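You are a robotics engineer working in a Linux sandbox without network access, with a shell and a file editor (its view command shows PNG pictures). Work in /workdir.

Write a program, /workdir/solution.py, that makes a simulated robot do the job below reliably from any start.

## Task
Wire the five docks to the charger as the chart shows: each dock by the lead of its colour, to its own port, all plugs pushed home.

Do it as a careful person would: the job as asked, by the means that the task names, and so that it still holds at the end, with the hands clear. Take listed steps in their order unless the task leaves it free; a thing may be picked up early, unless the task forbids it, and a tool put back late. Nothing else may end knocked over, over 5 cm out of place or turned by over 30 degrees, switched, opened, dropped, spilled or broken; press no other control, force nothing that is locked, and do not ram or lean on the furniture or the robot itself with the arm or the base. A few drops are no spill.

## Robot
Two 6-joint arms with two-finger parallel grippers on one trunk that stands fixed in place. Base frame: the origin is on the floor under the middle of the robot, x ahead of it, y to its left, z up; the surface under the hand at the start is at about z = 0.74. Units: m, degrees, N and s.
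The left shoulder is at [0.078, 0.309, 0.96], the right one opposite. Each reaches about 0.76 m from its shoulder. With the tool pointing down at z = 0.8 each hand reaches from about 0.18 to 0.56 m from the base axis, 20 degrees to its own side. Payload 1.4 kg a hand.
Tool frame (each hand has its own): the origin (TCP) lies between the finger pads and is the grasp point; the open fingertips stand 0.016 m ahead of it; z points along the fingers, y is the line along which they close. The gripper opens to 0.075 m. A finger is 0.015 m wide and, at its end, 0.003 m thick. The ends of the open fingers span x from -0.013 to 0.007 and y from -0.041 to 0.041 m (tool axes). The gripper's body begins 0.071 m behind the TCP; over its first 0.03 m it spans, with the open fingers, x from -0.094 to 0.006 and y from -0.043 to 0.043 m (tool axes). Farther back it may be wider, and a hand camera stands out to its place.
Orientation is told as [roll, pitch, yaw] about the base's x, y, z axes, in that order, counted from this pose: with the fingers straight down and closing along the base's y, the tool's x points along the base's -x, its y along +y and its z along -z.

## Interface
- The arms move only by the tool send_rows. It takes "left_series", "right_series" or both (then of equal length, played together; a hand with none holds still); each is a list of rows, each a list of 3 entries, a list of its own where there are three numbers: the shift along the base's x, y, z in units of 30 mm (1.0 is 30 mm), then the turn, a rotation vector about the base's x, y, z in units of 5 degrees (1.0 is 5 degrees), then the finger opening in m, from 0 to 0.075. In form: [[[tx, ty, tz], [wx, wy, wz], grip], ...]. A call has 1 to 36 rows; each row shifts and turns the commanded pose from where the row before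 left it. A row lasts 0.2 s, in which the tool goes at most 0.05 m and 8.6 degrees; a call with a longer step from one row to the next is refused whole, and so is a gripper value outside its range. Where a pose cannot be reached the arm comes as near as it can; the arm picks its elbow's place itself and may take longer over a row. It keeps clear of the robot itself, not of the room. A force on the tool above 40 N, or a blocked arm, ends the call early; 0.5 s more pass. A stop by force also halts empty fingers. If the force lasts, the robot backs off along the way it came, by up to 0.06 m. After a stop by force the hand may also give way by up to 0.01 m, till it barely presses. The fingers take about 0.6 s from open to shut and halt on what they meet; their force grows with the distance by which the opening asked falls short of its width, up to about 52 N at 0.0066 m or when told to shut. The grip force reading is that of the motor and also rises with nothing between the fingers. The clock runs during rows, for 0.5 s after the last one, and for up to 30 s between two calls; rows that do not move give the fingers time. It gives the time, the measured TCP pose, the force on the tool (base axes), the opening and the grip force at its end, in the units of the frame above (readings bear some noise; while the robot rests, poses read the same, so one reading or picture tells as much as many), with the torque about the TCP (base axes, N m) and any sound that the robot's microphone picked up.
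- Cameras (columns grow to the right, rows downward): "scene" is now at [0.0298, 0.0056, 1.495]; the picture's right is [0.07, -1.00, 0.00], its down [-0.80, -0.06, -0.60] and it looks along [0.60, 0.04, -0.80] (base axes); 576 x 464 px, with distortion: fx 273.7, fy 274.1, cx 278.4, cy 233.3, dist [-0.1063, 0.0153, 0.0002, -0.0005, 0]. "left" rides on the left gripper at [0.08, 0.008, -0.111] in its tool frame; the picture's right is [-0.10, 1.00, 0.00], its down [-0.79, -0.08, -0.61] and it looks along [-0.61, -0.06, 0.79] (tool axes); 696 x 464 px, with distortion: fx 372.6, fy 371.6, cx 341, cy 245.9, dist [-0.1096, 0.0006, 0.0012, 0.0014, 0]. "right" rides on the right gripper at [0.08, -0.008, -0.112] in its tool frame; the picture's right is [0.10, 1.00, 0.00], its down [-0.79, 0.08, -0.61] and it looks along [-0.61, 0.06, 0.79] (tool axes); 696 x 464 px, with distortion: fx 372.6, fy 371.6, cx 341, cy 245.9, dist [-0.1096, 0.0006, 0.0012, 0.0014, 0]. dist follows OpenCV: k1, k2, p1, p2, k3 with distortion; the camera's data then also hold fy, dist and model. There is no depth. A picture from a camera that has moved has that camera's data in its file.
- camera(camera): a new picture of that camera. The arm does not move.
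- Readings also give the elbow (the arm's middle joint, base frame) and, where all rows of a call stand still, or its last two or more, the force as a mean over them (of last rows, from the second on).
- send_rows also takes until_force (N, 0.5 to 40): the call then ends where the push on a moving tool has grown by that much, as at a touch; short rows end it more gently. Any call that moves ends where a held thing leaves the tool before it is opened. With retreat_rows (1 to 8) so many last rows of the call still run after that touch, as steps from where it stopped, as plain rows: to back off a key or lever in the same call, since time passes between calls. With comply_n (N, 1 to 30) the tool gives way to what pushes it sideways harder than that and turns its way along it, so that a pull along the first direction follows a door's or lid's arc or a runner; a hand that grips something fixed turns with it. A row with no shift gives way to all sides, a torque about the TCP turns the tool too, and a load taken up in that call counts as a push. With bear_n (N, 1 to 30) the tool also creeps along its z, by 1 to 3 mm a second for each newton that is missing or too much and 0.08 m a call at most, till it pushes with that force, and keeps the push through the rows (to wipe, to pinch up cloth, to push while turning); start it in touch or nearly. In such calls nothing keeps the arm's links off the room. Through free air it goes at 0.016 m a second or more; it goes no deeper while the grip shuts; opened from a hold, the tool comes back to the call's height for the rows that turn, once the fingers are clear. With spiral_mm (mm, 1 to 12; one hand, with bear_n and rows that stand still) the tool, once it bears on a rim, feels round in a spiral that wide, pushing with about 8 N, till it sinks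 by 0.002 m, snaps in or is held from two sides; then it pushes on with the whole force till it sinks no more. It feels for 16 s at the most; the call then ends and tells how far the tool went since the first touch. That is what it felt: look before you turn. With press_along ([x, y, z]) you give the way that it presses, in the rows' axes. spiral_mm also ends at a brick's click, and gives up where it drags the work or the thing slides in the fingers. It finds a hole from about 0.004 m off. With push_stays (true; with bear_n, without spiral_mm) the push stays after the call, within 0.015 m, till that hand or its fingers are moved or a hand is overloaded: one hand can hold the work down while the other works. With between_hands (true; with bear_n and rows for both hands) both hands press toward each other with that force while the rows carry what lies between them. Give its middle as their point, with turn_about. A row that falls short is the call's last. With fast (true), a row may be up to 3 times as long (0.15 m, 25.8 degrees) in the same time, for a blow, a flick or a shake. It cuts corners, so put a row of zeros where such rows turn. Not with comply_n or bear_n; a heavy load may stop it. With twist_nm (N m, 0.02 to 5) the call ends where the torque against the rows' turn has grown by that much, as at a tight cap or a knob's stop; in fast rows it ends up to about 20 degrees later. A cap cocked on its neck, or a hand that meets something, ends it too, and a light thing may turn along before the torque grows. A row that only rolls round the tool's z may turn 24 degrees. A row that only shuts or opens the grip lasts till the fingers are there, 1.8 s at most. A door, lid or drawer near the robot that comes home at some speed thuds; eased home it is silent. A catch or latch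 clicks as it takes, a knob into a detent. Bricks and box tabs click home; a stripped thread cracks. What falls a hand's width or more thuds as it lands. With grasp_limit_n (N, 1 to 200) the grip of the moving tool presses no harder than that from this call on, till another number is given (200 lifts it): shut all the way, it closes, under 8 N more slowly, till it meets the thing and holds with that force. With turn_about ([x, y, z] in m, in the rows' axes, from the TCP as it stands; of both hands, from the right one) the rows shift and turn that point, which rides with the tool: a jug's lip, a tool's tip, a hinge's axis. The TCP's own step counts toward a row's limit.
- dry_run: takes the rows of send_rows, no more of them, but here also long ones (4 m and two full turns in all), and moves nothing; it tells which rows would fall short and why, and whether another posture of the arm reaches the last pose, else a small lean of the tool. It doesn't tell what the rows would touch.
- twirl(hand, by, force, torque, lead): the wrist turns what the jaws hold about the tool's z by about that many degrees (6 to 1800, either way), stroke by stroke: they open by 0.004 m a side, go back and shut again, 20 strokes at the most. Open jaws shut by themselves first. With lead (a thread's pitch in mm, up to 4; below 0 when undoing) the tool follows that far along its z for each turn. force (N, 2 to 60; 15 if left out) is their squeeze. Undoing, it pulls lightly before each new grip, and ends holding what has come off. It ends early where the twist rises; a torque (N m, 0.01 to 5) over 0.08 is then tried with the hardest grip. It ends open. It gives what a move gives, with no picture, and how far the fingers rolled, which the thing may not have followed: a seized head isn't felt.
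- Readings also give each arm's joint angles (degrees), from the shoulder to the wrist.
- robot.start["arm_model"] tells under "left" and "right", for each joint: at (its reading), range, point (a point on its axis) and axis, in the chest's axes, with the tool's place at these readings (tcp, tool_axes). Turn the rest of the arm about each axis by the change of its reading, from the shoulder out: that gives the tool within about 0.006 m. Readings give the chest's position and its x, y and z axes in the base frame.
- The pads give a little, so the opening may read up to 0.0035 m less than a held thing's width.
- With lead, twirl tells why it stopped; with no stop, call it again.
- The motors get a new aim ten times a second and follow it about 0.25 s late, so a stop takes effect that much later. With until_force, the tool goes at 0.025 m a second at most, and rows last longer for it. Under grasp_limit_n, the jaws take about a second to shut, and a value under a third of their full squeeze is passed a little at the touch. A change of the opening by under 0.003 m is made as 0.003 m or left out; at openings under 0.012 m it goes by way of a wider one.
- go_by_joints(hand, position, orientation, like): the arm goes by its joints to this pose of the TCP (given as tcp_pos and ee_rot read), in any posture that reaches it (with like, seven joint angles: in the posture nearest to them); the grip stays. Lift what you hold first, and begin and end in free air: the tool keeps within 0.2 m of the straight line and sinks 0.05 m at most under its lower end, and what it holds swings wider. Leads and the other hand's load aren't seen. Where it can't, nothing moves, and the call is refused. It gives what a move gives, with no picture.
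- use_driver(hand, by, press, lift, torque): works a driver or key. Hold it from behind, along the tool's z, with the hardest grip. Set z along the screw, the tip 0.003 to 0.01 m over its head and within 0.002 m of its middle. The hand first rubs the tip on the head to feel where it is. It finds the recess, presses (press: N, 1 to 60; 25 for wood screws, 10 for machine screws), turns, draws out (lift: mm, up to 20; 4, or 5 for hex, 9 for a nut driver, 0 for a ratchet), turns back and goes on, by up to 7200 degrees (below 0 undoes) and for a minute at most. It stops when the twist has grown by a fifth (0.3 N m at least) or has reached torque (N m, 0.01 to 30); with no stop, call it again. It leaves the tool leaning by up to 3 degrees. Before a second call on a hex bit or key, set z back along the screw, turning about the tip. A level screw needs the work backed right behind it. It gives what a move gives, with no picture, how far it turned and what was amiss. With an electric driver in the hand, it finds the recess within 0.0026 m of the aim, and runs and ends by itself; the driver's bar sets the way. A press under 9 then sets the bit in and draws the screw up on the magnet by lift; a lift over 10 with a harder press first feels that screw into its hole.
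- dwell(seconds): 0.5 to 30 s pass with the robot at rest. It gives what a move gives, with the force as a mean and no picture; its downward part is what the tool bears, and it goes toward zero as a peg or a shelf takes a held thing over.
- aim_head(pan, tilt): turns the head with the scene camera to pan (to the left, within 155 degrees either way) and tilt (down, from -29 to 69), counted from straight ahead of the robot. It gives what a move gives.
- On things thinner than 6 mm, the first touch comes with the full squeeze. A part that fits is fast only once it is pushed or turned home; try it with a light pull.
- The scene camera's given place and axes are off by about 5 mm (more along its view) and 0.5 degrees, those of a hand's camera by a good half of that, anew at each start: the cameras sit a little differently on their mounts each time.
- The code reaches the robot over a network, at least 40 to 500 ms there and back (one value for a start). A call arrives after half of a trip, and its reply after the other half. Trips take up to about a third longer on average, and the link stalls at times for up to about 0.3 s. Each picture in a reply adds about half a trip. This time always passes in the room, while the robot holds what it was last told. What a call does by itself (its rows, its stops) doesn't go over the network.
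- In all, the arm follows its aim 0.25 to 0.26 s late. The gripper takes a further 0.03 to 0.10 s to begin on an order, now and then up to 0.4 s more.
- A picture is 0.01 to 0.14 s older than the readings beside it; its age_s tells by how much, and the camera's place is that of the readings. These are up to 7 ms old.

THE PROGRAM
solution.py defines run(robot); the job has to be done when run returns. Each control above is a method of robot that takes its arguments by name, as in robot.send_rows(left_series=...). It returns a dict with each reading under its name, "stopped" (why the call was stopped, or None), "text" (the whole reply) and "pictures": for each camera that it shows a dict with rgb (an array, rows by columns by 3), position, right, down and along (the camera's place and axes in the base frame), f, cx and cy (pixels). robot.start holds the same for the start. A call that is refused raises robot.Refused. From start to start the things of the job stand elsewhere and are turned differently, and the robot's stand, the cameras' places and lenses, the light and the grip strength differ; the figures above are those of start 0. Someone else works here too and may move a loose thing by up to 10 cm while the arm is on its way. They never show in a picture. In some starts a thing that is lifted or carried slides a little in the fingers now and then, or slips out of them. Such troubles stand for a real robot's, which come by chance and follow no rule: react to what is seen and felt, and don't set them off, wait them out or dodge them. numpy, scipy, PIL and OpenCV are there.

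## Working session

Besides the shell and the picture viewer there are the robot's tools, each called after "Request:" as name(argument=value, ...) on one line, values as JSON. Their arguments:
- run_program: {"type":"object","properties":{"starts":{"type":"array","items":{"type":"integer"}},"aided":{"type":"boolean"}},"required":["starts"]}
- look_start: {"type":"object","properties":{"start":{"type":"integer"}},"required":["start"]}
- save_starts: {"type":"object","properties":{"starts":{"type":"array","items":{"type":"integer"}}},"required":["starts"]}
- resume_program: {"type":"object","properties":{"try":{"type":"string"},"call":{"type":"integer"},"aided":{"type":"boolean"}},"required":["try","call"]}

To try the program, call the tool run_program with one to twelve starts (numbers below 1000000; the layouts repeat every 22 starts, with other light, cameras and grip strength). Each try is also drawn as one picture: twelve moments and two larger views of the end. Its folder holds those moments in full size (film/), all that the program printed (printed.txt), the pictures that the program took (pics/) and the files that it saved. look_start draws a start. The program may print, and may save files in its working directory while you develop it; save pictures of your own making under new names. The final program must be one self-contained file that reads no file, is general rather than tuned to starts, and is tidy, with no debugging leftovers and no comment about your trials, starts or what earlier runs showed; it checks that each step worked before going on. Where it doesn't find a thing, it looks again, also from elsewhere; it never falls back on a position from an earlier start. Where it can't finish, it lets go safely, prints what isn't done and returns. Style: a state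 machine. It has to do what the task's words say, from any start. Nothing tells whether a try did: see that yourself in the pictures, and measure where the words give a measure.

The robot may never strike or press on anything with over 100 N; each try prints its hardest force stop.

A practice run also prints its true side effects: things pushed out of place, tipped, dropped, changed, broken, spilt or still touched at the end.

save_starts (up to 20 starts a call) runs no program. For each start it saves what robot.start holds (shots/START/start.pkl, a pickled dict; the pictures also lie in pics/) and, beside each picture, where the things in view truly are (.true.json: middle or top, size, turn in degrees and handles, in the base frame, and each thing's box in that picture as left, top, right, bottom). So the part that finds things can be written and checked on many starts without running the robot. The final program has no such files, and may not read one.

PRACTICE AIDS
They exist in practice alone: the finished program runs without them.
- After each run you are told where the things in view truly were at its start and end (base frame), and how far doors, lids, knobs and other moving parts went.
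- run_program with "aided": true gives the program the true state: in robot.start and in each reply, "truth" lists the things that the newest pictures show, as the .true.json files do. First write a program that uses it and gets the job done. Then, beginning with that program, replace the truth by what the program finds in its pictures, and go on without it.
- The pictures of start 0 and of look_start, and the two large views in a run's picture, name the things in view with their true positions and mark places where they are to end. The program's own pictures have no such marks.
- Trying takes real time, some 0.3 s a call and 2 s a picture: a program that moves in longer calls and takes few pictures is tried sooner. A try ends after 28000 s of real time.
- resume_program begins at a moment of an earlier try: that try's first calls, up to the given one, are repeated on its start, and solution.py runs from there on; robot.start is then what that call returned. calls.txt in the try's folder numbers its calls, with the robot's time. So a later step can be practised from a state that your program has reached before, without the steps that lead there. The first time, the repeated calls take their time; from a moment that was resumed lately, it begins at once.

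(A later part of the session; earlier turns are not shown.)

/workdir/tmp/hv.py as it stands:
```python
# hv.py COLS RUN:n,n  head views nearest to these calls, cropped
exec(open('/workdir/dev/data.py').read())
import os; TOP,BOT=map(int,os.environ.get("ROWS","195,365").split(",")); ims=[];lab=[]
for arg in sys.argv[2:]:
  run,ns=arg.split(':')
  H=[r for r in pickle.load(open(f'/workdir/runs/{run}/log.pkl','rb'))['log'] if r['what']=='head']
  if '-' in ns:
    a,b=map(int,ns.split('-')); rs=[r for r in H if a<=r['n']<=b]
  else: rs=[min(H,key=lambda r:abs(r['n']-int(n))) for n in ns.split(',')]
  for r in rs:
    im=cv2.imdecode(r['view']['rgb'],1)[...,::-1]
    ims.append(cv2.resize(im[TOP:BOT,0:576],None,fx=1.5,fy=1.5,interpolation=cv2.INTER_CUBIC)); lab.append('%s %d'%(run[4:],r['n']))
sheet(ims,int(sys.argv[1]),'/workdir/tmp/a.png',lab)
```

Request:
run_program(starts=[590,586,527,595,596,597,598,599,600,601,602,603], aided=true)

```text
start 590: the program ran to its end; ended at 1049 s after 467 calls; force stops 1, the hardest at 40 N; side effects: none; picture: runs/078_start590/film.png
truly, at the start (base frame, m): blue lead middle [0.429, 0.108, 0.742]; blue flat plug middle [0.426, 0.354, 0.745], turned 1.0 degrees; blue small plug middle [0.431, -0.138, 0.745], turned -179.0 degrees; green lead middle [0.395, -0.075, 0.746]; green flat plug middle [0.333, 0.157, 0.745], turned 12.0 degrees; green small plug middle [0.433, -0.307, 0.745], turned 176.0 degrees; pink lead middle [0.523, 0.039, 0.742]; pink flat plug middle [0.506, 0.285, 0.745], turned 4.0 degrees; pink small plug middle [0.54, -0.206, 0.745], turned -171.0 degrees; yellow lead middle [0.374, 0.125, 0.744]; yellow flat plug middle [0.368, 0.371, 0.745], turned -1.0 degrees; yellow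 small plug middle [0.375, -0.121, 0.75], turned -180.0 degrees; red lead middle [0.379, 0.021, 0.743]; red flat plug middle [0.413, 0.257, 0.745], turned -16.0 degrees; red small plug middle [0.362, -0.218, 0.745], turned 173.0 degrees; cordless nail buffer middle [0.533, -0.38, 0.861], turned -90.0 degrees
truly, at the end (base frame, m): blue lead middle [0.426, 0.304, 0.757]; blue flat plug middle [0.55, 0.131, 0.773], turned -90.0 degrees; blue small plug middle [0.471, 0.48, 0.774], turned -89.0 degrees; green lead middle [0.396, 0.258, 0.757]; green flat plug middle [0.551, 0.167, 0.773], turned -90.0 degrees; green small plug middle [0.47, 0.39, 0.774], turned -90.0 degrees; pink lead middle [0.436, -0.02, 0.753]; pink flat plug middle [0.551, 0.059, 0.774], turned -90.0 degrees; pink small plug middle [0.551, -0.15, 0.774], turned -90.0 degrees; yellow lead middle [0.448, -0.091, 0.756]; yellow flat plug middle [0.551, 0.095, 0.774], turned -90.0 degrees; yellow small plug middle [0.471, -0.29, 0.774], turned -91.0 degrees; red lead middle [0.449, -0.173, 0.758]; red flat plug middle [0.551, 0.023, 0.774], turned -89.0 degrees; red small plug middle [0.47, -0.379, 0.774], turned -92.0 degrees; cordless toothbrush middle [0.533, 0.48, 0.883], turned -90.0 degrees
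chart: the blue lead joins dock 1 and port 2, from the left
chart: the green lead joins dock 2 and port 1, from the left
chart: the pink lead joins dock 3 and port 4, from the left
chart: the red lead joins dock 5 and port 5, from the left
chart: the yellow lead joins dock 4 and port 3, from the left
the red lead's dock plug is home
the yellow lead's dock plug is home
the pink lead's dock plug is home
the red lead's charger plug is home
the yellow lead's charger plug is home
the pink lead's charger plug is home
the blue lead's dock plug is home
the blue lead's charger plug is home
the green lead's dock plug is home
the green lead's charger plug is home
all five docks are wired

start 586: the program ran to its end; ended at 996 s after 434 calls; force stops 1, the hardest at 40 N; side effects: none; picture: runs/078_start586/film.png
truly, at the start (base frame, m): blue lead middle [0.442, -0.039, 0.743]; blue flat plug middle [0.439, 0.2, 0.745], turned 1.0 degrees; blue small plug middle [0.374, -0.25, 0.75], turned 132.0 degrees; green lead middle [0.337, -0.176, 0.742]; green flat plug middle [0.345, 0.069, 0.745], turned -2.0 degrees; green small plug middle [0.329, -0.421, 0.745], turned 178.0 degrees; pink lead middle [0.5, -0.11, 0.742]; pink flat plug middle [0.492, 0.136, 0.745], turned 2.0 degrees; pink small plug middle [0.508, -0.356, 0.745], turned -178.0 degrees; yellow lead middle [0.367, -0.05, 0.742]; yellow flat plug middle [0.369, 0.196, 0.745], turned 0.0 degrees; yellow small plug middle [0.364, -0.297, 0.745], turned 179.0 degrees; red lead middle [0.426, -0.163, 0.742]; red flat plug middle [0.403, 0.077, 0.745], turned 2.0 degrees; red small plug middle [0.441, -0.403, 0.745], turned 179.0 degrees; cordless foot file middle [0.533, -0.44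, 0.86], turned -90.0 degrees
truly, at the end (base frame, m): blue lead middle [0.424, 0.143, 0.756]; blue flat plug middle [0.551, -0.019, 0.774], turned -90.0 degrees; blue small plug middle [0.471, 0.33, 0.774], turned -90.0 degrees; green lead middle [0.396, 0.108, 0.758]; green flat plug middle [0.551, 0.017, 0.773], turned -90.0 degrees; green small plug middle [0.47, 0.24, 0.774], turned -90.0 degrees; pink lead middle [0.432, -0.18, 0.752]; pink flat plug middle [0.551, -0.091, 0.774], turned -90.0 degrees; pink small plug middle [0.551, -0.3, 0.774], turned -90.0 degrees; yellow lead middle [0.441, -0.241, 0.759]; yellow flat plug middle [0.551, -0.055, 0.774], turned -90.0 degrees; yellow small plug middle [0.471, -0.44, 0.774], turned -90.0 degrees; red lead middle [0.454, -0.325, 0.757]; red flat plug middle [0.551, -0.127, 0.774], turned -89.0 degrees; red small plug middle [0.47, -0.53, 0.774], turned -91.0 degrees; cordless foot file middle [0.533, -0.44, 0.86], turned -90.0 degrees
chart: the blue lead joins dock 1 and port 2, from the left
chart: the green lead joins dock 2 and port 1, from the left
chart: the pink lead joins dock 3 and port 4, from the left
chart: the red lead joins dock 5 and port 5, from the left
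chart: the yellow lead joins dock 4 and port 3, from the left
the red lead's dock plug is home
grasp: the yellow lead's dock plug does not lie where it was seen
grasp: the fingers closed to 0.0133 m on the yellow lead's dock plug
the yellow lead's dock plug is home
the pink lead's dock plug is home
the red lead's charger plug is home
the pink lead's charger plug is home
the yellow lead's charger plug is home
the blue lead's dock plug is home
the blue lead's charger plug is home
the green lead's dock plug is home
the green lead's charger plug is home
all five docks are wired

start 527: the program ran to its end; ended at 1097 s after 470 calls; force stops 1, the hardest at 40 N; side effects: none; picture: runs/078_start527/film.png
truly, at the start (base frame, m): blue lead middle [0.322, 0.057, 0.742]; blue flat plug middle [0.285, 0.299, 0.745], turned 7.0 degrees; blue small plug middle [0.353, -0.186, 0.745], turned -176.0 degrees; green lead middle [0.229, -0.109, 0.742]; green flat plug middle [0.224, 0.137, 0.745], turned 1.0 degrees; green small plug middle [0.234, -0.353, 0.745], turned -179.0 degrees; pink lead middle [0.367, -0.062, 0.742]; pink flat plug middle [0.381, 0.184, 0.745], turned -3.0 degrees; pink small plug middle [0.355, -0.308, 0.745], turned 176.0 degrees; yellow lead middle [0.307, 0.013, 0.743]; yellow flat plug middle [0.333, 0.255, 0.745], turned -5.0 degrees; yellow small plug middle [0.279, -0.229, 0.745], turned 174.0 degrees; red lead middle [0.3, -0.09, 0.744]; red flat plug middle [0.302, 0.15, 0.748], turned -6.0 degrees; red small plug middle [0.293, -0.329, 0.745], turned 174.0 degrees; cordless flosser middle [0.433, 0.29, 0.881], turned -90.0 degrees
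truly, at the end (base frame, m): blue lead middle [0.323, 0.195, 0.757]; blue flat plug middle [0.451, 0.031, 0.773], turned -91.0 degrees; blue small plug middle [0.371, 0.38, 0.774], turned -89.0 degrees; green lead middle [0.338, 0.153, 0.757]; green flat plug middle [0.451, 0.067, 0.774], turned 90.0 degrees; green small plug middle [0.37, 0.29, 0.774], turned 90.0 degrees; pink lead middle [0.333, -0.128, 0.753]; pink flat plug middle [0.451, -0.041, 0.774], turned -90.0 degrees; pink small plug middle [0.451, -0.25, 0.774], turned -90.0 degrees; yellow lead middle [0.348, -0.192, 0.757]; yellow flat plug middle [0.451, -0.005, 0.774], turned -90.0 degrees; yellow small plug middle [0.37, -0.389, 0.774], turned -91.0 degrees; red lead middle [0.348, -0.273, 0.761]; red flat plug middle [0.45, -0.077, 0.774], turned -89.0 degrees; red small plug middle [0.37, -0.48, 0.774], turned -91.0 degrees; cordless nail buffer middle [0.433, -0.48, 0.861], turned -90.0 degrees
chart: the blue lead joins dock 1 and port 2, from the left
chart: the green lead joins dock 2 and port 1, from the left
chart: the pink lead joins dock 3 and port 4, from the left
chart: the red lead joins dock 5 and port 5, from the left
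chart: the yellow lead joins dock 4 and port 3, from the left
the red lead's dock plug is home
the yellow lead's dock plug is home
the pink lead's dock plug is home
the red lead's charger plug is home
the yellow lead's charger plug is home
the pink lead's charger plug is home
tug: the fingers closed to 0.0 m on the cord of the green lead's charger plug
grasp: the green lead's charger plug does not lie where it was seen
tug: the left arm stopped: stopped in row 7 (left hand): the force on the tool passed its limit at 40 N (the readings are from after the stop); the commanded pose is now the measured one
the blue lead's dock plug is home
the blue lead's charger plug is home
the green lead's dock plug is home
the green lead's charger plug is home
all five docks are wired

start 595: the program ran to its end; ended at 924 s after 422 calls; force stops 1, the hardest at 40 N; side effects: none; picture: runs/078_start595/film.png
truly, at the start (base frame, m): blue lead middle [0.378, -0.005, 0.742]; blue flat plug middle [0.368, 0.24, 0.745], turned 2.0 degrees; blue small plug middle [0.388, -0.251, 0.745], turned -178.0 degrees; green lead middle [0.285, -0.116, 0.742]; green flat plug middle [0.306, 0.128, 0.745], turned -3.0 degrees; green small plug middle [0.27, -0.36, 0.745], turned 175.0 degrees; pink lead middle [0.44, -0.035, 0.742]; pink flat plug middle [0.448, 0.211, 0.745], turned -2.0 degrees; pink small plug middle [0.433, -0.281, 0.745], turned 178.0 degrees; yellow lead middle [0.292, -0.004, 0.743]; yellow flat plug middle [0.274, 0.235, 0.745], turned -3.0 degrees; yellow small plug middle [0.313, -0.243, 0.745], turned 180.0 degrees; red lead middle [0.349, -0.084, 0.742]; red flat plug middle [0.349, 0.162, 0.745], turned 0.0 degrees; red small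 plug middle [0.349, -0.329, 0.745], turned -180.0 degrees; cordless face brush middle [0.563, -0.25, 0.865], turned -90.0 degrees
truly, at the end (base frame, m): blue lead middle [0.378, 0.202, 0.755]; blue flat plug middle [0.501, 0.031, 0.774], turned 89.0 degrees; blue small plug middle [0.421, 0.38, 0.773], turned -89.0 degrees; green lead middle [0.345, 0.159, 0.757]; green flat plug middle [0.501, 0.067, 0.773], turned -90.0 degrees; green small plug middle [0.42, 0.29, 0.773], turned -90.0 degrees; pink lead middle [0.38, -0.137, 0.754]; pink flat plug middle [0.501, -0.041, 0.774], turned -90.0 degrees; pink small plug middle [0.501, -0.25, 0.774], turned -90.0 degrees; yellow lead middle [0.391, -0.191, 0.757]; yellow flat plug middle [0.501, -0.005, 0.774], turned -90.0 degrees; yellow small plug middle [0.421, -0.39, 0.774], turned -90.0 degrees; red lead middle [0.402, -0.274, 0.762]; red flat plug middle [0.501, -0.077, 0.774], turned -89.0 degrees; red small plug middle [0.42, -0.48, 0.774], turned -91.0 degrees; cordless nail buffer middle [0.483, -0.48, 0.861], turned -90.0 degrees
chart: the blue lead joins dock 1 and port 2, from the left
chart: the green lead joins dock 2 and port 1, from the left
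chart: the pink lead joins dock 3 and port 4, from the left
chart: the red lead joins dock 5 and port 5, from the left
chart: the yellow lead joins dock 4 and port 3, from the left
the red lead's dock plug is home
the pink lead's dock plug is home
the red lead's charger plug is home
the yellow lead's dock plug is home
the yellow lead's charger plug is home
the pink lead's charger plug is home
the blue lead's dock plug is home
the blue lead's charger plug is home
the green lead's dock plug is home
the green lead's charger plug is home
all five docks are wired

start 596: the program ran to its end; ended at 1204 s after 460 calls; force stops 1, the hardest at 40 N; side effects: none; picture: runs/078_start596/film.png
truly, at the start (base frame, m): blue lead middle [0.498, 0.06, 0.742]; blue flat plug middle [0.543, 0.302, 0.745], turned -5.0 degrees; blue small plug middle [0.452, -0.183, 0.745], turned 171.0 degrees; green lead middle [0.326, 0.146, 0.742]; green flat plug middle [0.32, 0.392, 0.745], turned 1.0 degrees; green small plug middle [0.332, -0.099, 0.745], turned -179.0 degrees; pink lead middle [0.502, 0.096, 0.743]; pink flat plug middle [0.473, 0.335, 0.745], turned 5.0 degrees; pink small plug middle [0.516, -0.142, 0.745], turned 174.0 degrees; yellow lead middle [0.365, 0.18, 0.742]; yellow flat plug middle [0.359, 0.426, 0.745], turned 1.0 degrees; yellow small plug middle [0.371, -0.066, 0.745], turned -179.0 degrees; red lead middle [0.41, 0.11, 0.742]; red flat plug middle [0.409, 0.356, 0.745], turned 0.0 degrees; red small plug middle [0.41, -0.135, 0.745], turned -180.0 degrees; cordless flosser middle [0.533, 0.44, 0.881], turned -90.0 degrees
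truly, at the end (base frame, m): blue lead middle [0.426, 0.349, 0.757]; blue flat plug middle [0.551, 0.181, 0.774], turned 90.0 degrees; blue small plug middle [0.471, 0.53, 0.774], turned -89.0 degrees; green lead middle [0.396, 0.308, 0.757]; green flat plug middle [0.551, 0.217, 0.774], turned -90.0 degrees; green small plug middle [0.469, 0.44, 0.774], turned -90.0 degrees; pink lead middle [0.43, 0.015, 0.753]; pink flat plug middle [0.551, 0.109, 0.774], turned -90.0 degrees; pink small plug middle [0.551, -0.1, 0.774], turned -91.0 degrees; yellow lead middle [0.44, -0.041, 0.757]; yellow flat plug middle [0.551, 0.145, 0.774], turned -90.0 degrees; yellow small plug middle [0.471, -0.24, 0.774], turned -91.0 degrees; red lead middle [0.452, -0.124, 0.761]; red flat plug middle [0.551, 0.073, 0.774], turned -89.0 degrees; red small plug middle [0.47, -0.329, 0.774], turned -91.0 degrees; cordless toothbrush middle [0.533, 0.53, 0.883], turned -90.0 degrees
chart: the blue lead joins dock 1 and port 2, from the left
chart: the green lead joins dock 2 and port 1, from the left
chart: the pink lead joins dock 3 and port 4, from the left
chart: the red lead joins dock 5 and port 5, from the left
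chart: the yellow lead joins dock 4 and port 3, from the left
the red lead's dock plug is home
the pink lead's dock plug is home
the red lead's charger plug is home
the yellow lead's dock plug is home
the yellow lead's charger plug is home
the pink lead's charger plug is home
the blue lead's dock plug is home
the blue lead's charger plug is home
the green lead's dock plug is home
the green lead's charger plug is home
all five docks are wired

start 597: the program ran to its end; ended at 1204 s after 524 calls; force stops 0; side effects: none; picture: runs/078_start597/film.png
truly, at the start (base frame, m): blue lead middle [0.387, 0.136, 0.742]; blue flat plug middle [0.378, 0.382, 0.745], turned 2.0 degrees; blue small plug middle [0.394, -0.11, 0.745], turned -178.0 degrees; green lead middle [0.294, -0.012, 0.742]; green flat plug middle [0.288, 0.234, 0.745], turned 2.0 degrees; green small plug middle [0.301, -0.256, 0.745], turned -178.0 degrees; pink lead middle [0.442, 0.018, 0.742]; pink flat plug middle [0.457, 0.264, 0.745], turned -3.0 degrees; pink small plug middle [0.427, -0.227, 0.745], turned 177.0 degrees; yellow lead middle [0.363, 0.132, 0.745]; yellow flat plug middle [0.33, 0.368, 0.745], turned 6.0 degrees; yellow small plug middle [0.336, -0.096, 0.746], turned 162.0 degrees; red lead middle [0.361, -0.041, 0.742]; red flat plug middle [0.361, 0.197, 0.745], turned -3.0 degrees; red small plug middle [0.375, -0.28, 0.745], turned -178.0 degrees; cordless flosser middle [0.483, 0.39, 0.881], turned -90.0 degrees
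truly, at the end (base frame, m): blue lead middle [0.374, 0.297, 0.754]; blue flat plug middle [0.501, 0.131, 0.773], turned -90.0 degrees; blue small plug middle [0.421, 0.48, 0.774], turned -89.0 degrees; green lead middle [0.345, 0.259, 0.757]; green flat plug middle [0.501, 0.167, 0.773], turned -90.0 degrees; green small plug middle [0.42, 0.39, 0.774], turned -90.0 degrees; pink lead middle [0.38, -0.036, 0.753]; pink flat plug middle [0.501, 0.059, 0.774], turned -90.0 degrees; pink small plug middle [0.501, -0.15, 0.774], turned -90.0 degrees; yellow lead middle [0.391, -0.091, 0.757]; yellow flat plug middle [0.501, 0.095, 0.774], turned -90.0 degrees; yellow small plug middle [0.421, -0.29, 0.774], turned -91.0 degrees; red lead middle [0.402, -0.174, 0.762]; red flat plug middle [0.501, 0.023, 0.774], turned -89.0 degrees; red small plug middle [0.42, -0.38, 0.774], turned -91.0 degrees; cordless toothbrush middle [0.483, 0.48, 0.883], turned -90.0 degrees
chart: the blue lead joins dock 1 and port 2, from the left
chart: the green lead joins dock 2 and port 1, from the left
chart: the pink lead joins dock 3 and port 4, from the left
chart: the red lead joins dock 5 and port 5, from the left
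chart: the yellow lead joins dock 4 and port 3, from the left
the red lead's dock plug is home
the pink lead's dock plug is home
the red lead's charger plug is home
the yellow lead's dock plug is home
the yellow lead's charger plug is home
the pink lead's charger plug is home
the blue lead's dock plug is home
align: the blue lead's charger plug does not come to its socket
the blue lead's charger plug is not home
the blue lead's charger plug is home
the green lead's dock plug is home
the green lead's charger plug is home
all five docks are wired

start 598: the program ran to its end; ended at 1149 s after 439 calls; force stops 0; side effects: none; picture: runs/078_start598/film.png
truly, at the start (base frame, m): blue lead middle [0.358, -0.039, 0.742]; blue flat plug middle [0.354, 0.207, 0.745], turned 1.0 degrees; blue small plug middle [0.361, -0.285, 0.745], turned -179.0 degrees; green lead middle [0.263, -0.189, 0.742]; green flat plug middle [0.237, 0.055, 0.745], turned 7.0 degrees; green small plug middle [0.287, -0.433, 0.745], turned -176.0 degrees; pink lead middle [0.43, -0.059, 0.742]; pink flat plug middle [0.456, 0.186, 0.745], turned -6.0 degrees; pink small plug middle [0.404, -0.303, 0.745], turned 174.0 degrees; yellow lead middle [0.3, -0.113, 0.745]; yellow flat plug middle [0.286, 0.13, 0.745], turned 16.0 degrees; yellow small plug middle [0.268, -0.355, 0.745], turned 176.0 degrees; red lead middle [0.284, -0.009, 0.742]; red flat plug middle [0.235, 0.229, 0.745], turned 10.0 degrees; red small plug middle [0.328, -0.246, 0.745], turned -170.0 degrees; cordless flosser middle [0.433, 0.29, 0.881], turned -90.0 degrees
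truly, at the end (base frame, m): blue lead middle [0.356, 0.213, 0.755]; blue flat plug middle [0.451, 0.031, 0.774], turned 90.0 degrees; blue small plug middle [0.371, 0.38, 0.774], turned -90.0 degrees; green lead middle [0.295, 0.16, 0.756]; green flat plug middle [0.451, 0.067, 0.773], turned -90.0 degrees; green small plug middle [0.37, 0.29, 0.773], turned -90.0 degrees; pink lead middle [0.33, -0.136, 0.754]; pink flat plug middle [0.451, -0.041, 0.774], turned -90.0 degrees; pink small plug middle [0.451, -0.25, 0.774], turned -90.0 degrees; yellow lead middle [0.348, -0.19, 0.757]; yellow flat plug middle [0.451, -0.005, 0.774], turned -89.0 degrees; yellow small plug middle [0.371, -0.39, 0.774], turned -91.0 degrees; red lead middle [0.346, -0.273, 0.764]; red flat plug middle [0.451, -0.077, 0.773], turned -90.0 degrees; red small plug middle [0.369, -0.479, 0.774], turned -92.0 degrees; cordless nail buffer middle [0.433, -0.48, 0.861], turned -90.0 degrees
chart: the blue lead joins dock 1 and port 2, from the left
chart: the green lead joins dock 2 and port 1, from the left
chart: the pink lead joins dock 3 and port 4, from the left
chart: the red lead joins dock 5 and port 5, from the left
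chart: the yellow lead joins dock 4 and port 3, from the left
the yellow lead's dock plug is home
the pink lead's dock plug is home
the red lead's dock plug is home
the yellow lead's charger plug is home
the red lead's charger plug is home
the pink lead's charger plug is home
the blue lead's dock plug is home
the blue lead's charger plug is home
the green lead's dock plug is home
the green lead's charger plug is home
all five docks are wired

start 599: the program ran to its end; ended at 855 s after 378 calls; force stops 1, the hardest at 40 N; side effects: none; picture: runs/078_start599/film.png
truly, at the start (base frame, m): blue lead middle [0.515, -0.065, 0.743]; blue flat plug middle [0.563, 0.176, 0.745], turned -3.0 degrees; blue small plug middle [0.451, -0.302, 0.745], turned 170.0 degrees; green lead middle [0.35, -0.114, 0.742]; green flat plug middle [0.358, 0.132, 0.745], turned -2.0 degrees; green small plug middle [0.341, -0.359, 0.745], turned 178.0 degrees; pink lead middle [0.504, -0.042, 0.742]; pink flat plug middle [0.515, 0.197, 0.745], turned -5.0 degrees; pink small plug middle [0.492, -0.281, 0.745], turned 169.0 degrees; yellow lead middle [0.407, 0.081, 0.743]; yellow flat plug middle [0.425, 0.323, 0.745], turned -5.0 degrees; yellow small plug middle [0.394, -0.16, 0.745], turned -179.0 degrees; red lead middle [0.417, -0.061, 0.743]; red flat plug middle [0.433, 0.178, 0.745], turned -3.0 degrees; red small plug middle [0.405, -0.302, 0.745], turned 176.0 degrees; cordless toothbrush middle [0.533, 0.38, 0.883], turned -90.0 degrees
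truly, at the end (base frame, m): blue lead middle [0.425, 0.193, 0.755]; blue flat plug middle [0.551, 0.031, 0.774], turned -90.0 degrees; blue small plug middle [0.471, 0.38, 0.774], turned -89.0 degrees; green lead middle [0.396, 0.157, 0.759]; green flat plug middle [0.551, 0.067, 0.773], turned -90.0 degrees; green small plug middle [0.47, 0.29, 0.774], turned -90.0 degrees; pink lead middle [0.43, -0.135, 0.753]; pink flat plug middle [0.551, -0.041, 0.774], turned -90.0 degrees; pink small plug middle [0.551, -0.25, 0.774], turned -90.0 degrees; yellow lead middle [0.441, -0.191, 0.757]; yellow flat plug middle [0.551, -0.005, 0.774], turned -89.0 degrees; yellow small plug middle [0.471, -0.39, 0.774], turned -91.0 degrees; red lead middle [0.452, -0.274, 0.761]; red flat plug middle [0.551, -0.077, 0.774], turned -89.0 degrees; red small plug middle [0.47, -0.479, 0.774], turned -91.0 degrees; cordless nail buffer middle [0.533, -0.48, 0.861], turned -90.0 degrees
chart: the blue lead joins dock 1 and port 2, from the left
chart: the green lead joins dock 2 and port 1, from the left
chart: the pink lead joins dock 3 and port 4, from the left
chart: the red lead joins dock 5 and port 5, from the left
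chart: the yellow lead joins dock 4 and port 3, from the left
the red lead's dock plug is home
the yellow lead's dock plug is home
the pink lead's dock plug is home
the red lead's charger plug is home
the yellow lead's charger plug is home
the pink lead's charger plug is home
the blue lead's dock plug is home
the blue lead's charger plug is home
the green lead's dock plug is home
the green lead's charger plug is home
all five docks are wired

start 600: the program ran to its end; ended at 1096 s after 420 calls; force stops 0; side effects: none; picture: runs/078_start600/film.png
truly, at the start (base frame, m): blue lead middle [0.431, -0.095, 0.742]; blue flat plug middle [0.485, 0.142, 0.745], turned -10.0 degrees; blue small plug middle [0.38, -0.334, 0.745], turned 168.0 degrees; green lead middle [0.273, 0.021, 0.742]; green flat plug middle [0.276, 0.267, 0.745], turned -1.0 degrees; green small plug middle [0.27, -0.224, 0.745], turned 179.0 degrees; pink lead middle [0.503, 0.057, 0.742]; pink flat plug middle [0.559, 0.295, 0.745], turned -15.0 degrees; pink small plug middle [0.472, -0.186, 0.745], turned 176.0 degrees; yellow lead middle [0.317, 0.089, 0.742]; yellow flat plug middle [0.294, 0.334, 0.745], turned 5.0 degrees; yellow small plug middle [0.339, -0.157, 0.745], turned -175.0 degrees; red lead middle [0.433, -0.002, 0.744]; red flat plug middle [0.474, 0.234, 0.745], turned -11.0 degrees; red small plug middle [0.415, -0.243, 0.747], turned 173.0 degrees; cordless toothbrush middle [0.483, 0.43, 0.883], turned -90.0 degrees
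truly, at the end (base frame, m): blue lead middle [0.375, 0.242, 0.754]; blue flat plug middle [0.501, 0.081, 0.774], turned -90.0 degrees; blue small plug middle [0.421, 0.43, 0.773], turned -89.0 degrees; green lead middle [0.346, 0.207, 0.759]; green flat plug middle [0.501, 0.117, 0.774], turned -90.0 degrees; green small plug middle [0.419, 0.34, 0.774], turned -90.0 degrees; pink lead middle [0.38, -0.085, 0.753]; pink flat plug middle [0.501, 0.009, 0.774], turned -90.0 degrees; pink small plug middle [0.501, -0.2, 0.774], turned -90.0 degrees; yellow lead middle [0.391, -0.141, 0.757]; yellow flat plug middle [0.501, 0.045, 0.774], turned -90.0 degrees; yellow small plug middle [0.421, -0.34, 0.774], turned -91.0 degrees; red lead middle [0.402, -0.224, 0.762]; red flat plug middle [0.501, -0.027, 0.774], turned -89.0 degrees; red small plug middle [0.42, -0.429, 0.774], turned -92.0 degrees; cordless nail buffer middle [0.483, -0.43, 0.861], turned -90.0 degrees
chart: the blue lead joins dock 1 and port 2, from the left
chart: the green lead joins dock 2 and port 1, from the left
chart: the pink lead joins dock 3 and port 4, from the left
chart: the red lead joins dock 5 and port 5, from the left
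chart: the yellow lead joins dock 4 and port 3, from the left
the red lead's dock plug is home
the pink lead's dock plug is home
the red lead's charger plug is home
the yellow lead's dock plug is home
the yellow lead's charger plug is home
the pink lead's charger plug is home
the blue lead's dock plug is home
the blue lead's charger plug is home
the green lead's dock plug is home
the green lead's charger plug is home
all five docks are wired

start 601: the program ran to its end; ended at 1239 s after 499 calls; force stops 0; side effects: none; picture: runs/078_start601/film.png
truly, at the start (base frame, m): blue lead middle [0.403, 0.07, 0.742]; blue flat plug middle [0.403, 0.316, 0.745], turned 0.0 degrees; blue small plug middle [0.403, -0.176, 0.745], turned -180.0 degrees; green lead middle [0.309, -0.032, 0.742]; green flat plug middle [0.308, 0.213, 0.745], turned 1.0 degrees; green small plug middle [0.315, -0.277, 0.745], turned -179.0 degrees; pink lead middle [0.467, 0.037, 0.742]; pink flat plug middle [0.446, 0.282, 0.745], turned 5.0 degrees; pink small plug middle [0.487, -0.209, 0.745], turned -175.0 degrees; yellow lead middle [0.38, 0.178, 0.744]; yellow flat plug middle [0.375, 0.421, 0.745], turned 4.0 degrees; yellow small plug middle [0.329, -0.055, 0.745], turned 155.0 degrees; red lead middle [0.332, 0.057, 0.748]; red flat plug middle [0.361, 0.298, 0.748], turned 56.0 degrees; red small plug middle [0.347, -0.187, 0.746], turned -128.0 degrees; cordless flosser middle [0.483, 0.39, 0.881], turned -90.0 degrees
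truly, at the end (base frame, m): blue lead middle [0.377, 0.293, 0.755]; blue flat plug middle [0.501, 0.131, 0.773], turned -90.0 degrees; blue small plug middle [0.421, 0.48, 0.774], turned -89.0 degrees; green lead middle [0.346, 0.254, 0.759]; green flat plug middle [0.501, 0.167, 0.773], turned -90.0 degrees; green small plug middle [0.42, 0.39, 0.774], turned -89.0 degrees; pink lead middle [0.38, -0.036, 0.754]; pink flat plug middle [0.501, 0.059, 0.774], turned -90.0 degrees; pink small plug middle [0.501, -0.15, 0.774], turned -90.0 degrees; yellow lead middle [0.39, -0.091, 0.757]; yellow flat plug middle [0.501, 0.095, 0.774], turned -90.0 degrees; yellow small plug middle [0.42, -0.289, 0.774], turned -92.0 degrees; red lead middle [0.403, -0.176, 0.766]; red flat plug middle [0.501, 0.023, 0.774], turned 91.0 degrees; red small plug middle [0.42, -0.379, 0.774], turned 88.0 degrees; cordless toothbrush middle [0.483, 0.48, 0.883], turned -90.0 degrees
chart: the blue lead joins dock 1 and port 2, from the left
chart: the green lead joins dock 2 and port 1, from the left
chart: the pink lead joins dock 3 and port 4, from the left
chart: the red lead joins dock 5 and port 5, from the left
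chart: the yellow lead joins dock 4 and port 3, from the left
grasp: the fingers closed to 0.01 m on the red lead's dock plug
the red lead's dock plug is home
grasp: something is in the fingers' way at the yellow lead's dock plug
the yellow lead's dock plug is home
the pink lead's dock plug is home
the red lead's charger plug is home
the yellow lead's charger plug is home
the pink lead's charger plug is home
the blue lead's dock plug is home
the blue lead's charger plug is home
the green lead's dock plug is home
the green lead's charger plug is home
all five docks are wired

start 602: the program ran to its end; ended at 938 s after 383 calls; force stops 0; side effects: none; picture: runs/078_start602/film.png
truly, at the start (base frame, m): blue lead middle [0.406, 0.111, 0.742]; blue flat plug middle [0.403, 0.357, 0.745], turned 1.0 degrees; blue small plug middle [0.409, -0.135, 0.745], turned -179.0 degrees; green lead middle [0.32, 0.006, 0.742]; green flat plug middle [0.265, 0.243, 0.745], turned 23.0 degrees; green small plug middle [0.35, -0.236, 0.745], turned -172.0 degrees; pink lead middle [0.462, 0.104, 0.742]; pink flat plug middle [0.465, 0.35, 0.745], turned -1.0 degrees; pink small plug middle [0.459, -0.142, 0.745], turned 179.0 degrees; yellow lead middle [0.319, 0.126, 0.743]; yellow flat plug middle [0.301, 0.368, 0.745], turned 11.0 degrees; yellow small plug middle [0.324, -0.118, 0.745], turned -180.0 degrees; red lead middle [0.362, 0.105, 0.742]; red flat plug middle [0.364, 0.351, 0.745], turned 0.0 degrees; red small plug middle [0.361, -0.14, 0.745], turned 180.0 degrees; cordless flosser middle [0.483, 0.44, 0.881], turned -90.0 degrees
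truly, at the end (base frame, m): blue lead middle [0.374, 0.343, 0.755]; blue flat plug middle [0.501, 0.182, 0.774], turned -92.0 degrees; blue small plug middle [0.421, 0.53, 0.774], turned -90.0 degrees; green lead middle [0.346, 0.307, 0.759]; green flat plug middle [0.501, 0.217, 0.774], turned -90.0 degrees; green small plug middle [0.42, 0.44, 0.774], turned -90.0 degrees; pink lead middle [0.38, 0.016, 0.753]; pink flat plug middle [0.501, 0.109, 0.774], turned -90.0 degrees; pink small plug middle [0.501, -0.1, 0.774], turned -90.0 degrees; yellow lead middle [0.39, -0.041, 0.757]; yellow flat plug middle [0.501, 0.145, 0.774], turned -90.0 degrees; yellow small plug middle [0.421, -0.24, 0.774], turned -91.0 degrees; red lead middle [0.401, -0.124, 0.761]; red flat plug middle [0.501, 0.073, 0.774], turned -90.0 degrees; red small plug middle [0.42, -0.33, 0.774], turned -91.0 degrees; cordless toothbrush middle [0.483, 0.53, 0.883], turned -90.0 degrees
chart: the blue lead joins dock 1 and port 2, from the left
chart: the green lead joins dock 2 and port 1, from the left
chart: the pink lead joins dock 3 and port 4, from the left
chart: the red lead joins dock 5 and port 5, from the left
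chart: the yellow lead joins dock 4 and port 3, from the left
the red lead's dock plug is home
the pink lead's dock plug is home
the yellow lead's dock plug is home
the red lead's charger plug is home
the yellow lead's charger plug is home
the pink lead's charger plug is home
the blue lead's dock plug is home
the blue lead's charger plug is home
the green lead's dock plug is home
the green lead's charger plug is home
all five docks are wired

start 603: the program ran to its end; ended at 1226 s after 521 calls; force stops 0; side effects: none; picture: runs/078_start603/film.png
truly, at the start (base frame, m): blue lead middle [0.33, 0.121, 0.742]; blue flat plug middle [0.291, 0.364, 0.745], turned 8.0 degrees; blue small plug middle [0.369, -0.121, 0.745], turned -171.0 degrees; green lead middle [0.251, 0.069, 0.743]; green flat plug middle [0.246, 0.314, 0.745], turned -1.0 degrees; green small plug middle [0.218, -0.166, 0.745], turned 157.0 degrees; pink lead middle [0.383, -0.025, 0.742]; pink flat plug middle [0.379, 0.221, 0.745], turned 1.0 degrees; pink small plug middle [0.386, -0.271, 0.745], turned -179.0 degrees; yellow lead middle [0.243, -0.028, 0.742]; yellow flat plug middle [0.222, 0.215, 0.745], turned 4.0 degrees; yellow small plug middle [0.261, -0.272, 0.745], turned -180.0 degrees; red lead middle [0.319, -0.027, 0.743]; red flat plug middle [0.329, 0.219, 0.746], turned -4.0 degrees; red small plug middle [0.319, -0.272, 0.745], turned -179.0 degrees; cordless flosser middle [0.433, 0.34, 0.881], turned -90.0 degrees
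truly, at the end (base frame, m): blue lead middle [0.33, 0.241, 0.756]; blue flat plug middle [0.451, 0.081, 0.774], turned -90.0 degrees; blue small plug middle [0.371, 0.43, 0.774], turned -89.0 degrees; green lead middle [0.299, 0.2, 0.759]; green flat plug middle [0.451, 0.117, 0.773], turned -90.0 degrees; green small plug middle [0.369, 0.34, 0.774], turned -89.0 degrees; pink lead middle [0.331, -0.081, 0.753]; pink flat plug middle [0.451, 0.009, 0.774], turned -90.0 degrees; pink small plug middle [0.451, -0.2, 0.773], turned -90.0 degrees; yellow lead middle [0.341, -0.14, 0.756]; yellow flat plug middle [0.451, 0.045, 0.774], turned -90.0 degrees; yellow small plug middle [0.371, -0.339, 0.774], turned -91.0 degrees; red lead middle [0.35, -0.222, 0.76]; red flat plug middle [0.45, -0.028, 0.774], turned -86.0 degrees; red small plug middle [0.37, -0.43, 0.774], turned -90.0 degrees; cordless toothbrush middle [0.433, 0.43, 0.883], turned -90.0 degrees
chart: the blue lead joins dock 1 and port 2, from the left
chart: the green lead joins dock 2 and port 1, from the left
chart: the pink lead joins dock 3 and port 4, from the left
chart: the red lead joins dock 5 and port 5, from the left
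chart: the yellow lead joins dock 4 and port 3, from the left
the red lead's dock plug is home
the pink lead's dock plug is home
the red lead's charger plug is home
the yellow lead's dock plug is home
the yellow lead's charger plug is home
the pink lead's charger plug is home
the blue lead's dock plug is home
the blue lead's charger plug is home
the green lead's dock plug is home
the green lead's charger plug is home
the red lead's dock plug is not home
the red lead's dock plug is in, to be looked at
all five docks are wired
```

```bash
cd /workdir; python3 dev/brief.py 078_start527 | cut -c1-230 | awk '/^(B|G)/'; echo; python3 dev/brief.py 078_start603 | cut -c1-420 | awk '/^(R|Gf)/'; ROWS=190,370 python3 tmp/hv.py 2 078_start527:150-330
```

```text
Gf #144 at [0.229 0.137] yaw 91 w 16.3 grip left -12 flip stage [0.27 0.57] 105 tow land [-1.5 1.1 1.7] fixed low 0.01 0.0161
Bf #159 tell_apart#161
Bf #164 at [0.286 0.299] yaw 103 w 11.1 FLANKED PINNED
Bf #204 at [0.286 0.299] yaw 103 w 11.0 FLANKED PINNED
Bf #242 at [0.286 0.299] yaw 103 w 11.1 FLANKED PINNED
Bf #271 at [0.287 0.3] yaw 103 w 10.7 FLANKED PINNED
Bf #273 at [0.286 0.3] yaw 103 w 11.0 FLANKED PINNED grip left 0 stage [0.315 0.6] 60 tow tip-1 low 0.04 0.0162
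Gf #287 tell_apart#289
Gf #291 at [0.327 0.697] yaw 95 w 12.2 ttilt -45 h43 tug#293 piece [0.332 0.629] left 0 to [0.33 0.54] land [-1.7 1.1 3.9] fixed !! SETBACK the fingers closed to 0.0 m on the cord of Gf recover#299
Gf #303 at [0.322 0.692] yaw 106 w 10.0 ttilt -55 h48 grip left 28 stage [0.285 0.6] 45 tip-1 !! SETBACK Gf does not lie where it was seen low 1.12 0.029 recover#308
Gf #311 at [0.322 0.692] yaw 106 w 10.2 ttilt -55 h48 tug#313 piece [0.325 0.61] left 0 to [0.33 0.51] STOP r7 l 40 N !! SETBACK the left arm stopped: r7 l 40 N recover#318
Gf #322 notseen x2 true [0.328, 0.703, 0.701] search#326 tug#326 piece [0.298 0.569] left 0 to [0.315 0.45] land [1.1 -1.1 4.2] fixed
Gf #340 at [0.368 0.462] yaw -138 w 15.6 grip left 15 flip stage [0.285 0.6] 165 tow tip-1 low 0.01 0.016
Bs #354 at [0.326 0.115] yaw -82 w 12.1 grip left 43 low 0.02 0.012 align#365 [0.6 -0.6] push *snap
Bf #375 at [0.354 0.612] yaw 37 w 16.2 grip left 43 low 0.02 0.0161 align#385 [0.3 3.4] [1.2 0.1] [-0.2 2.4] [0.6 0] push *snap
Gs #404 at [0.26 0.264] yaw -65 w 11.3 grip left 43 low 0.04 0.012 align#415 [-0.1 4.6] [-0.2 0.3] push *snap STOP r15 l the arm was blocked
Gf #429 at [0.301 0.598] yaw -37 w 16.0 grip left 43 low 0.04 0.016 align#440 [-0.8 4.2] [-0.2 0.5] push *snap inspect#453 Rs 0.02 0.7 Ys 0.02 2.1 OUT Ys 0.02 1.8 Ys 0.03 1.8 Ps 0.02 0.9 Rf 0.01 0.6 Pf 0.03 -1.7 Yf 0.01 -0.3 Bf 0.

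Rs #63 at [0.319 -0.273] yaw -89 w 11.8 grip right -12 flip stage [0.36 -0.24] -45 low 0.01 0.0122
Rs #75 at [0.359 -0.242] yaw -46 w 11.9 grip right 43 low 0.02 0.012 align#86 [2.4 2.9] [0.3 0.2] push *snap
Gf #126 at [0.245 0.314] yaw 89 w 15.6 grip left 0 stage [0.255 0.63] 75 tow low 0.01 0.0161
Rf #160 at [0.357 0.007] yaw 78 w 16.3 ttilt -2 FLANKED grip right 0 stage [0.39 -0.03] 60 low 0.01 0.0161
Rf #172 at [0.388 -0.03] yaw 60 w 16.0 ttilt -2 grip right 43 low 0.02 0.016 align#182 [-2.6 0.6] [-2.1 0.7] [-0.7 0.3] push *snap
Gf #249 at [0.241 0.503] yaw 93 w 16.3 grip left 0 stage [0.27 0.63] 75 tow low 0.01 0.0161
Gf #437 at [0.263 0.591] yaw 42 w 16.5 grip left 43 low 0.03 0.016 align#448 [1 -0.2] [0.3 2.1] [-0.1 -0] push *snap inspect#464 Rs 0.03 2.4 OUT Ys 0.02 0.7 Rs 0.03 1.7 reseat#468 low 0.04 0.0122 push STOP r12 r the arm was blocked STOP r10 r the arm was blocked STOP r13 r the arm was blocked STOP r10 r the arm was blocked inspect#491 Rs 0.03 1.0 Rs 0.03 0.6 Ps 0.02 0.9 Rf 0.01 0.0 Pf 0.05 -1.6 Yf 0.01 -0.4 Bf 0.01 0
```

View /workdir/tmp/a.png

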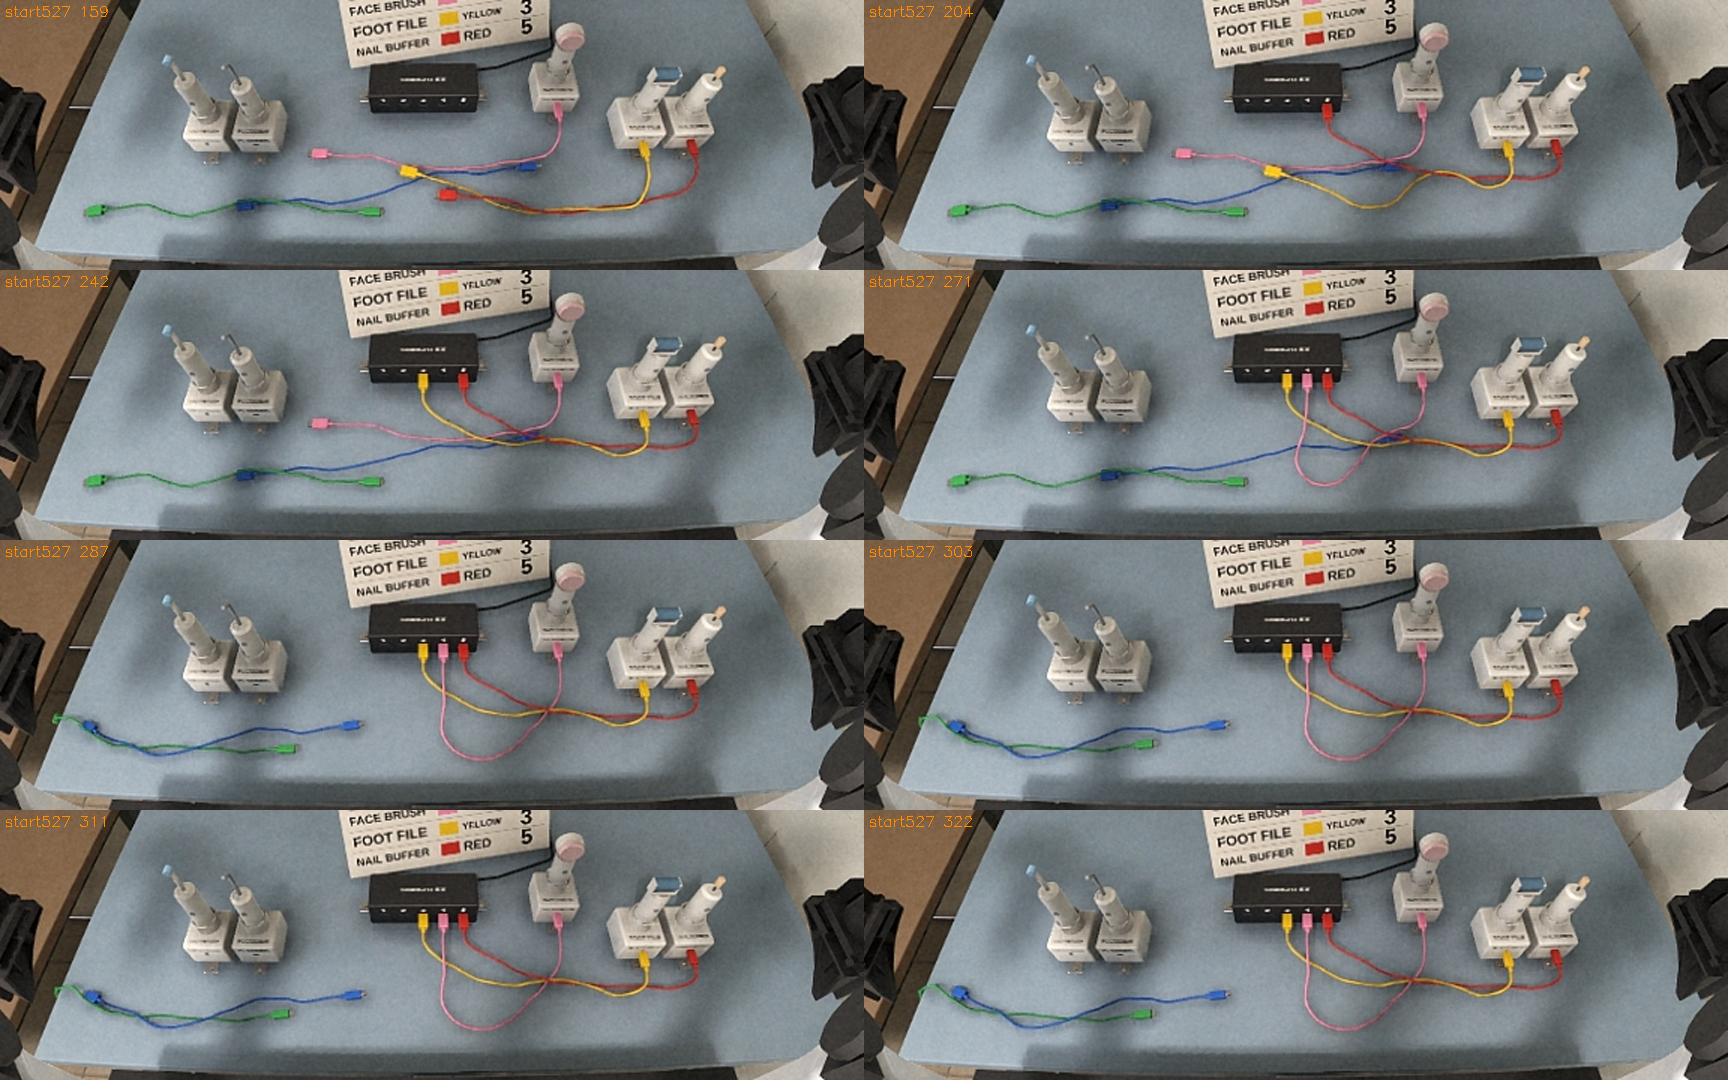

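```bash
cd /workdir && awk 'length>120' src/*.py | head; cat build.sh; wc -l src/*.py; diff -rq src tmp/src_078
```

```text
#!/bin/bash
cd /workdir
if [ "$1" = final ]; then cat src/p*.py > solution.py; else cat src/p*.py dev/dbg.py dev/hooks.py $1 > solution.py; fi
python3 -m py_compile solution.py
   156 src/p1_core.py
   251 src/p2_arm.py
   204 src/p3_head.py
   201 src/p4_hand.py
   367 src/p5_plug.py
   207 src/p6_plan.py
   822 src/p7_job.py
  2208 total
```

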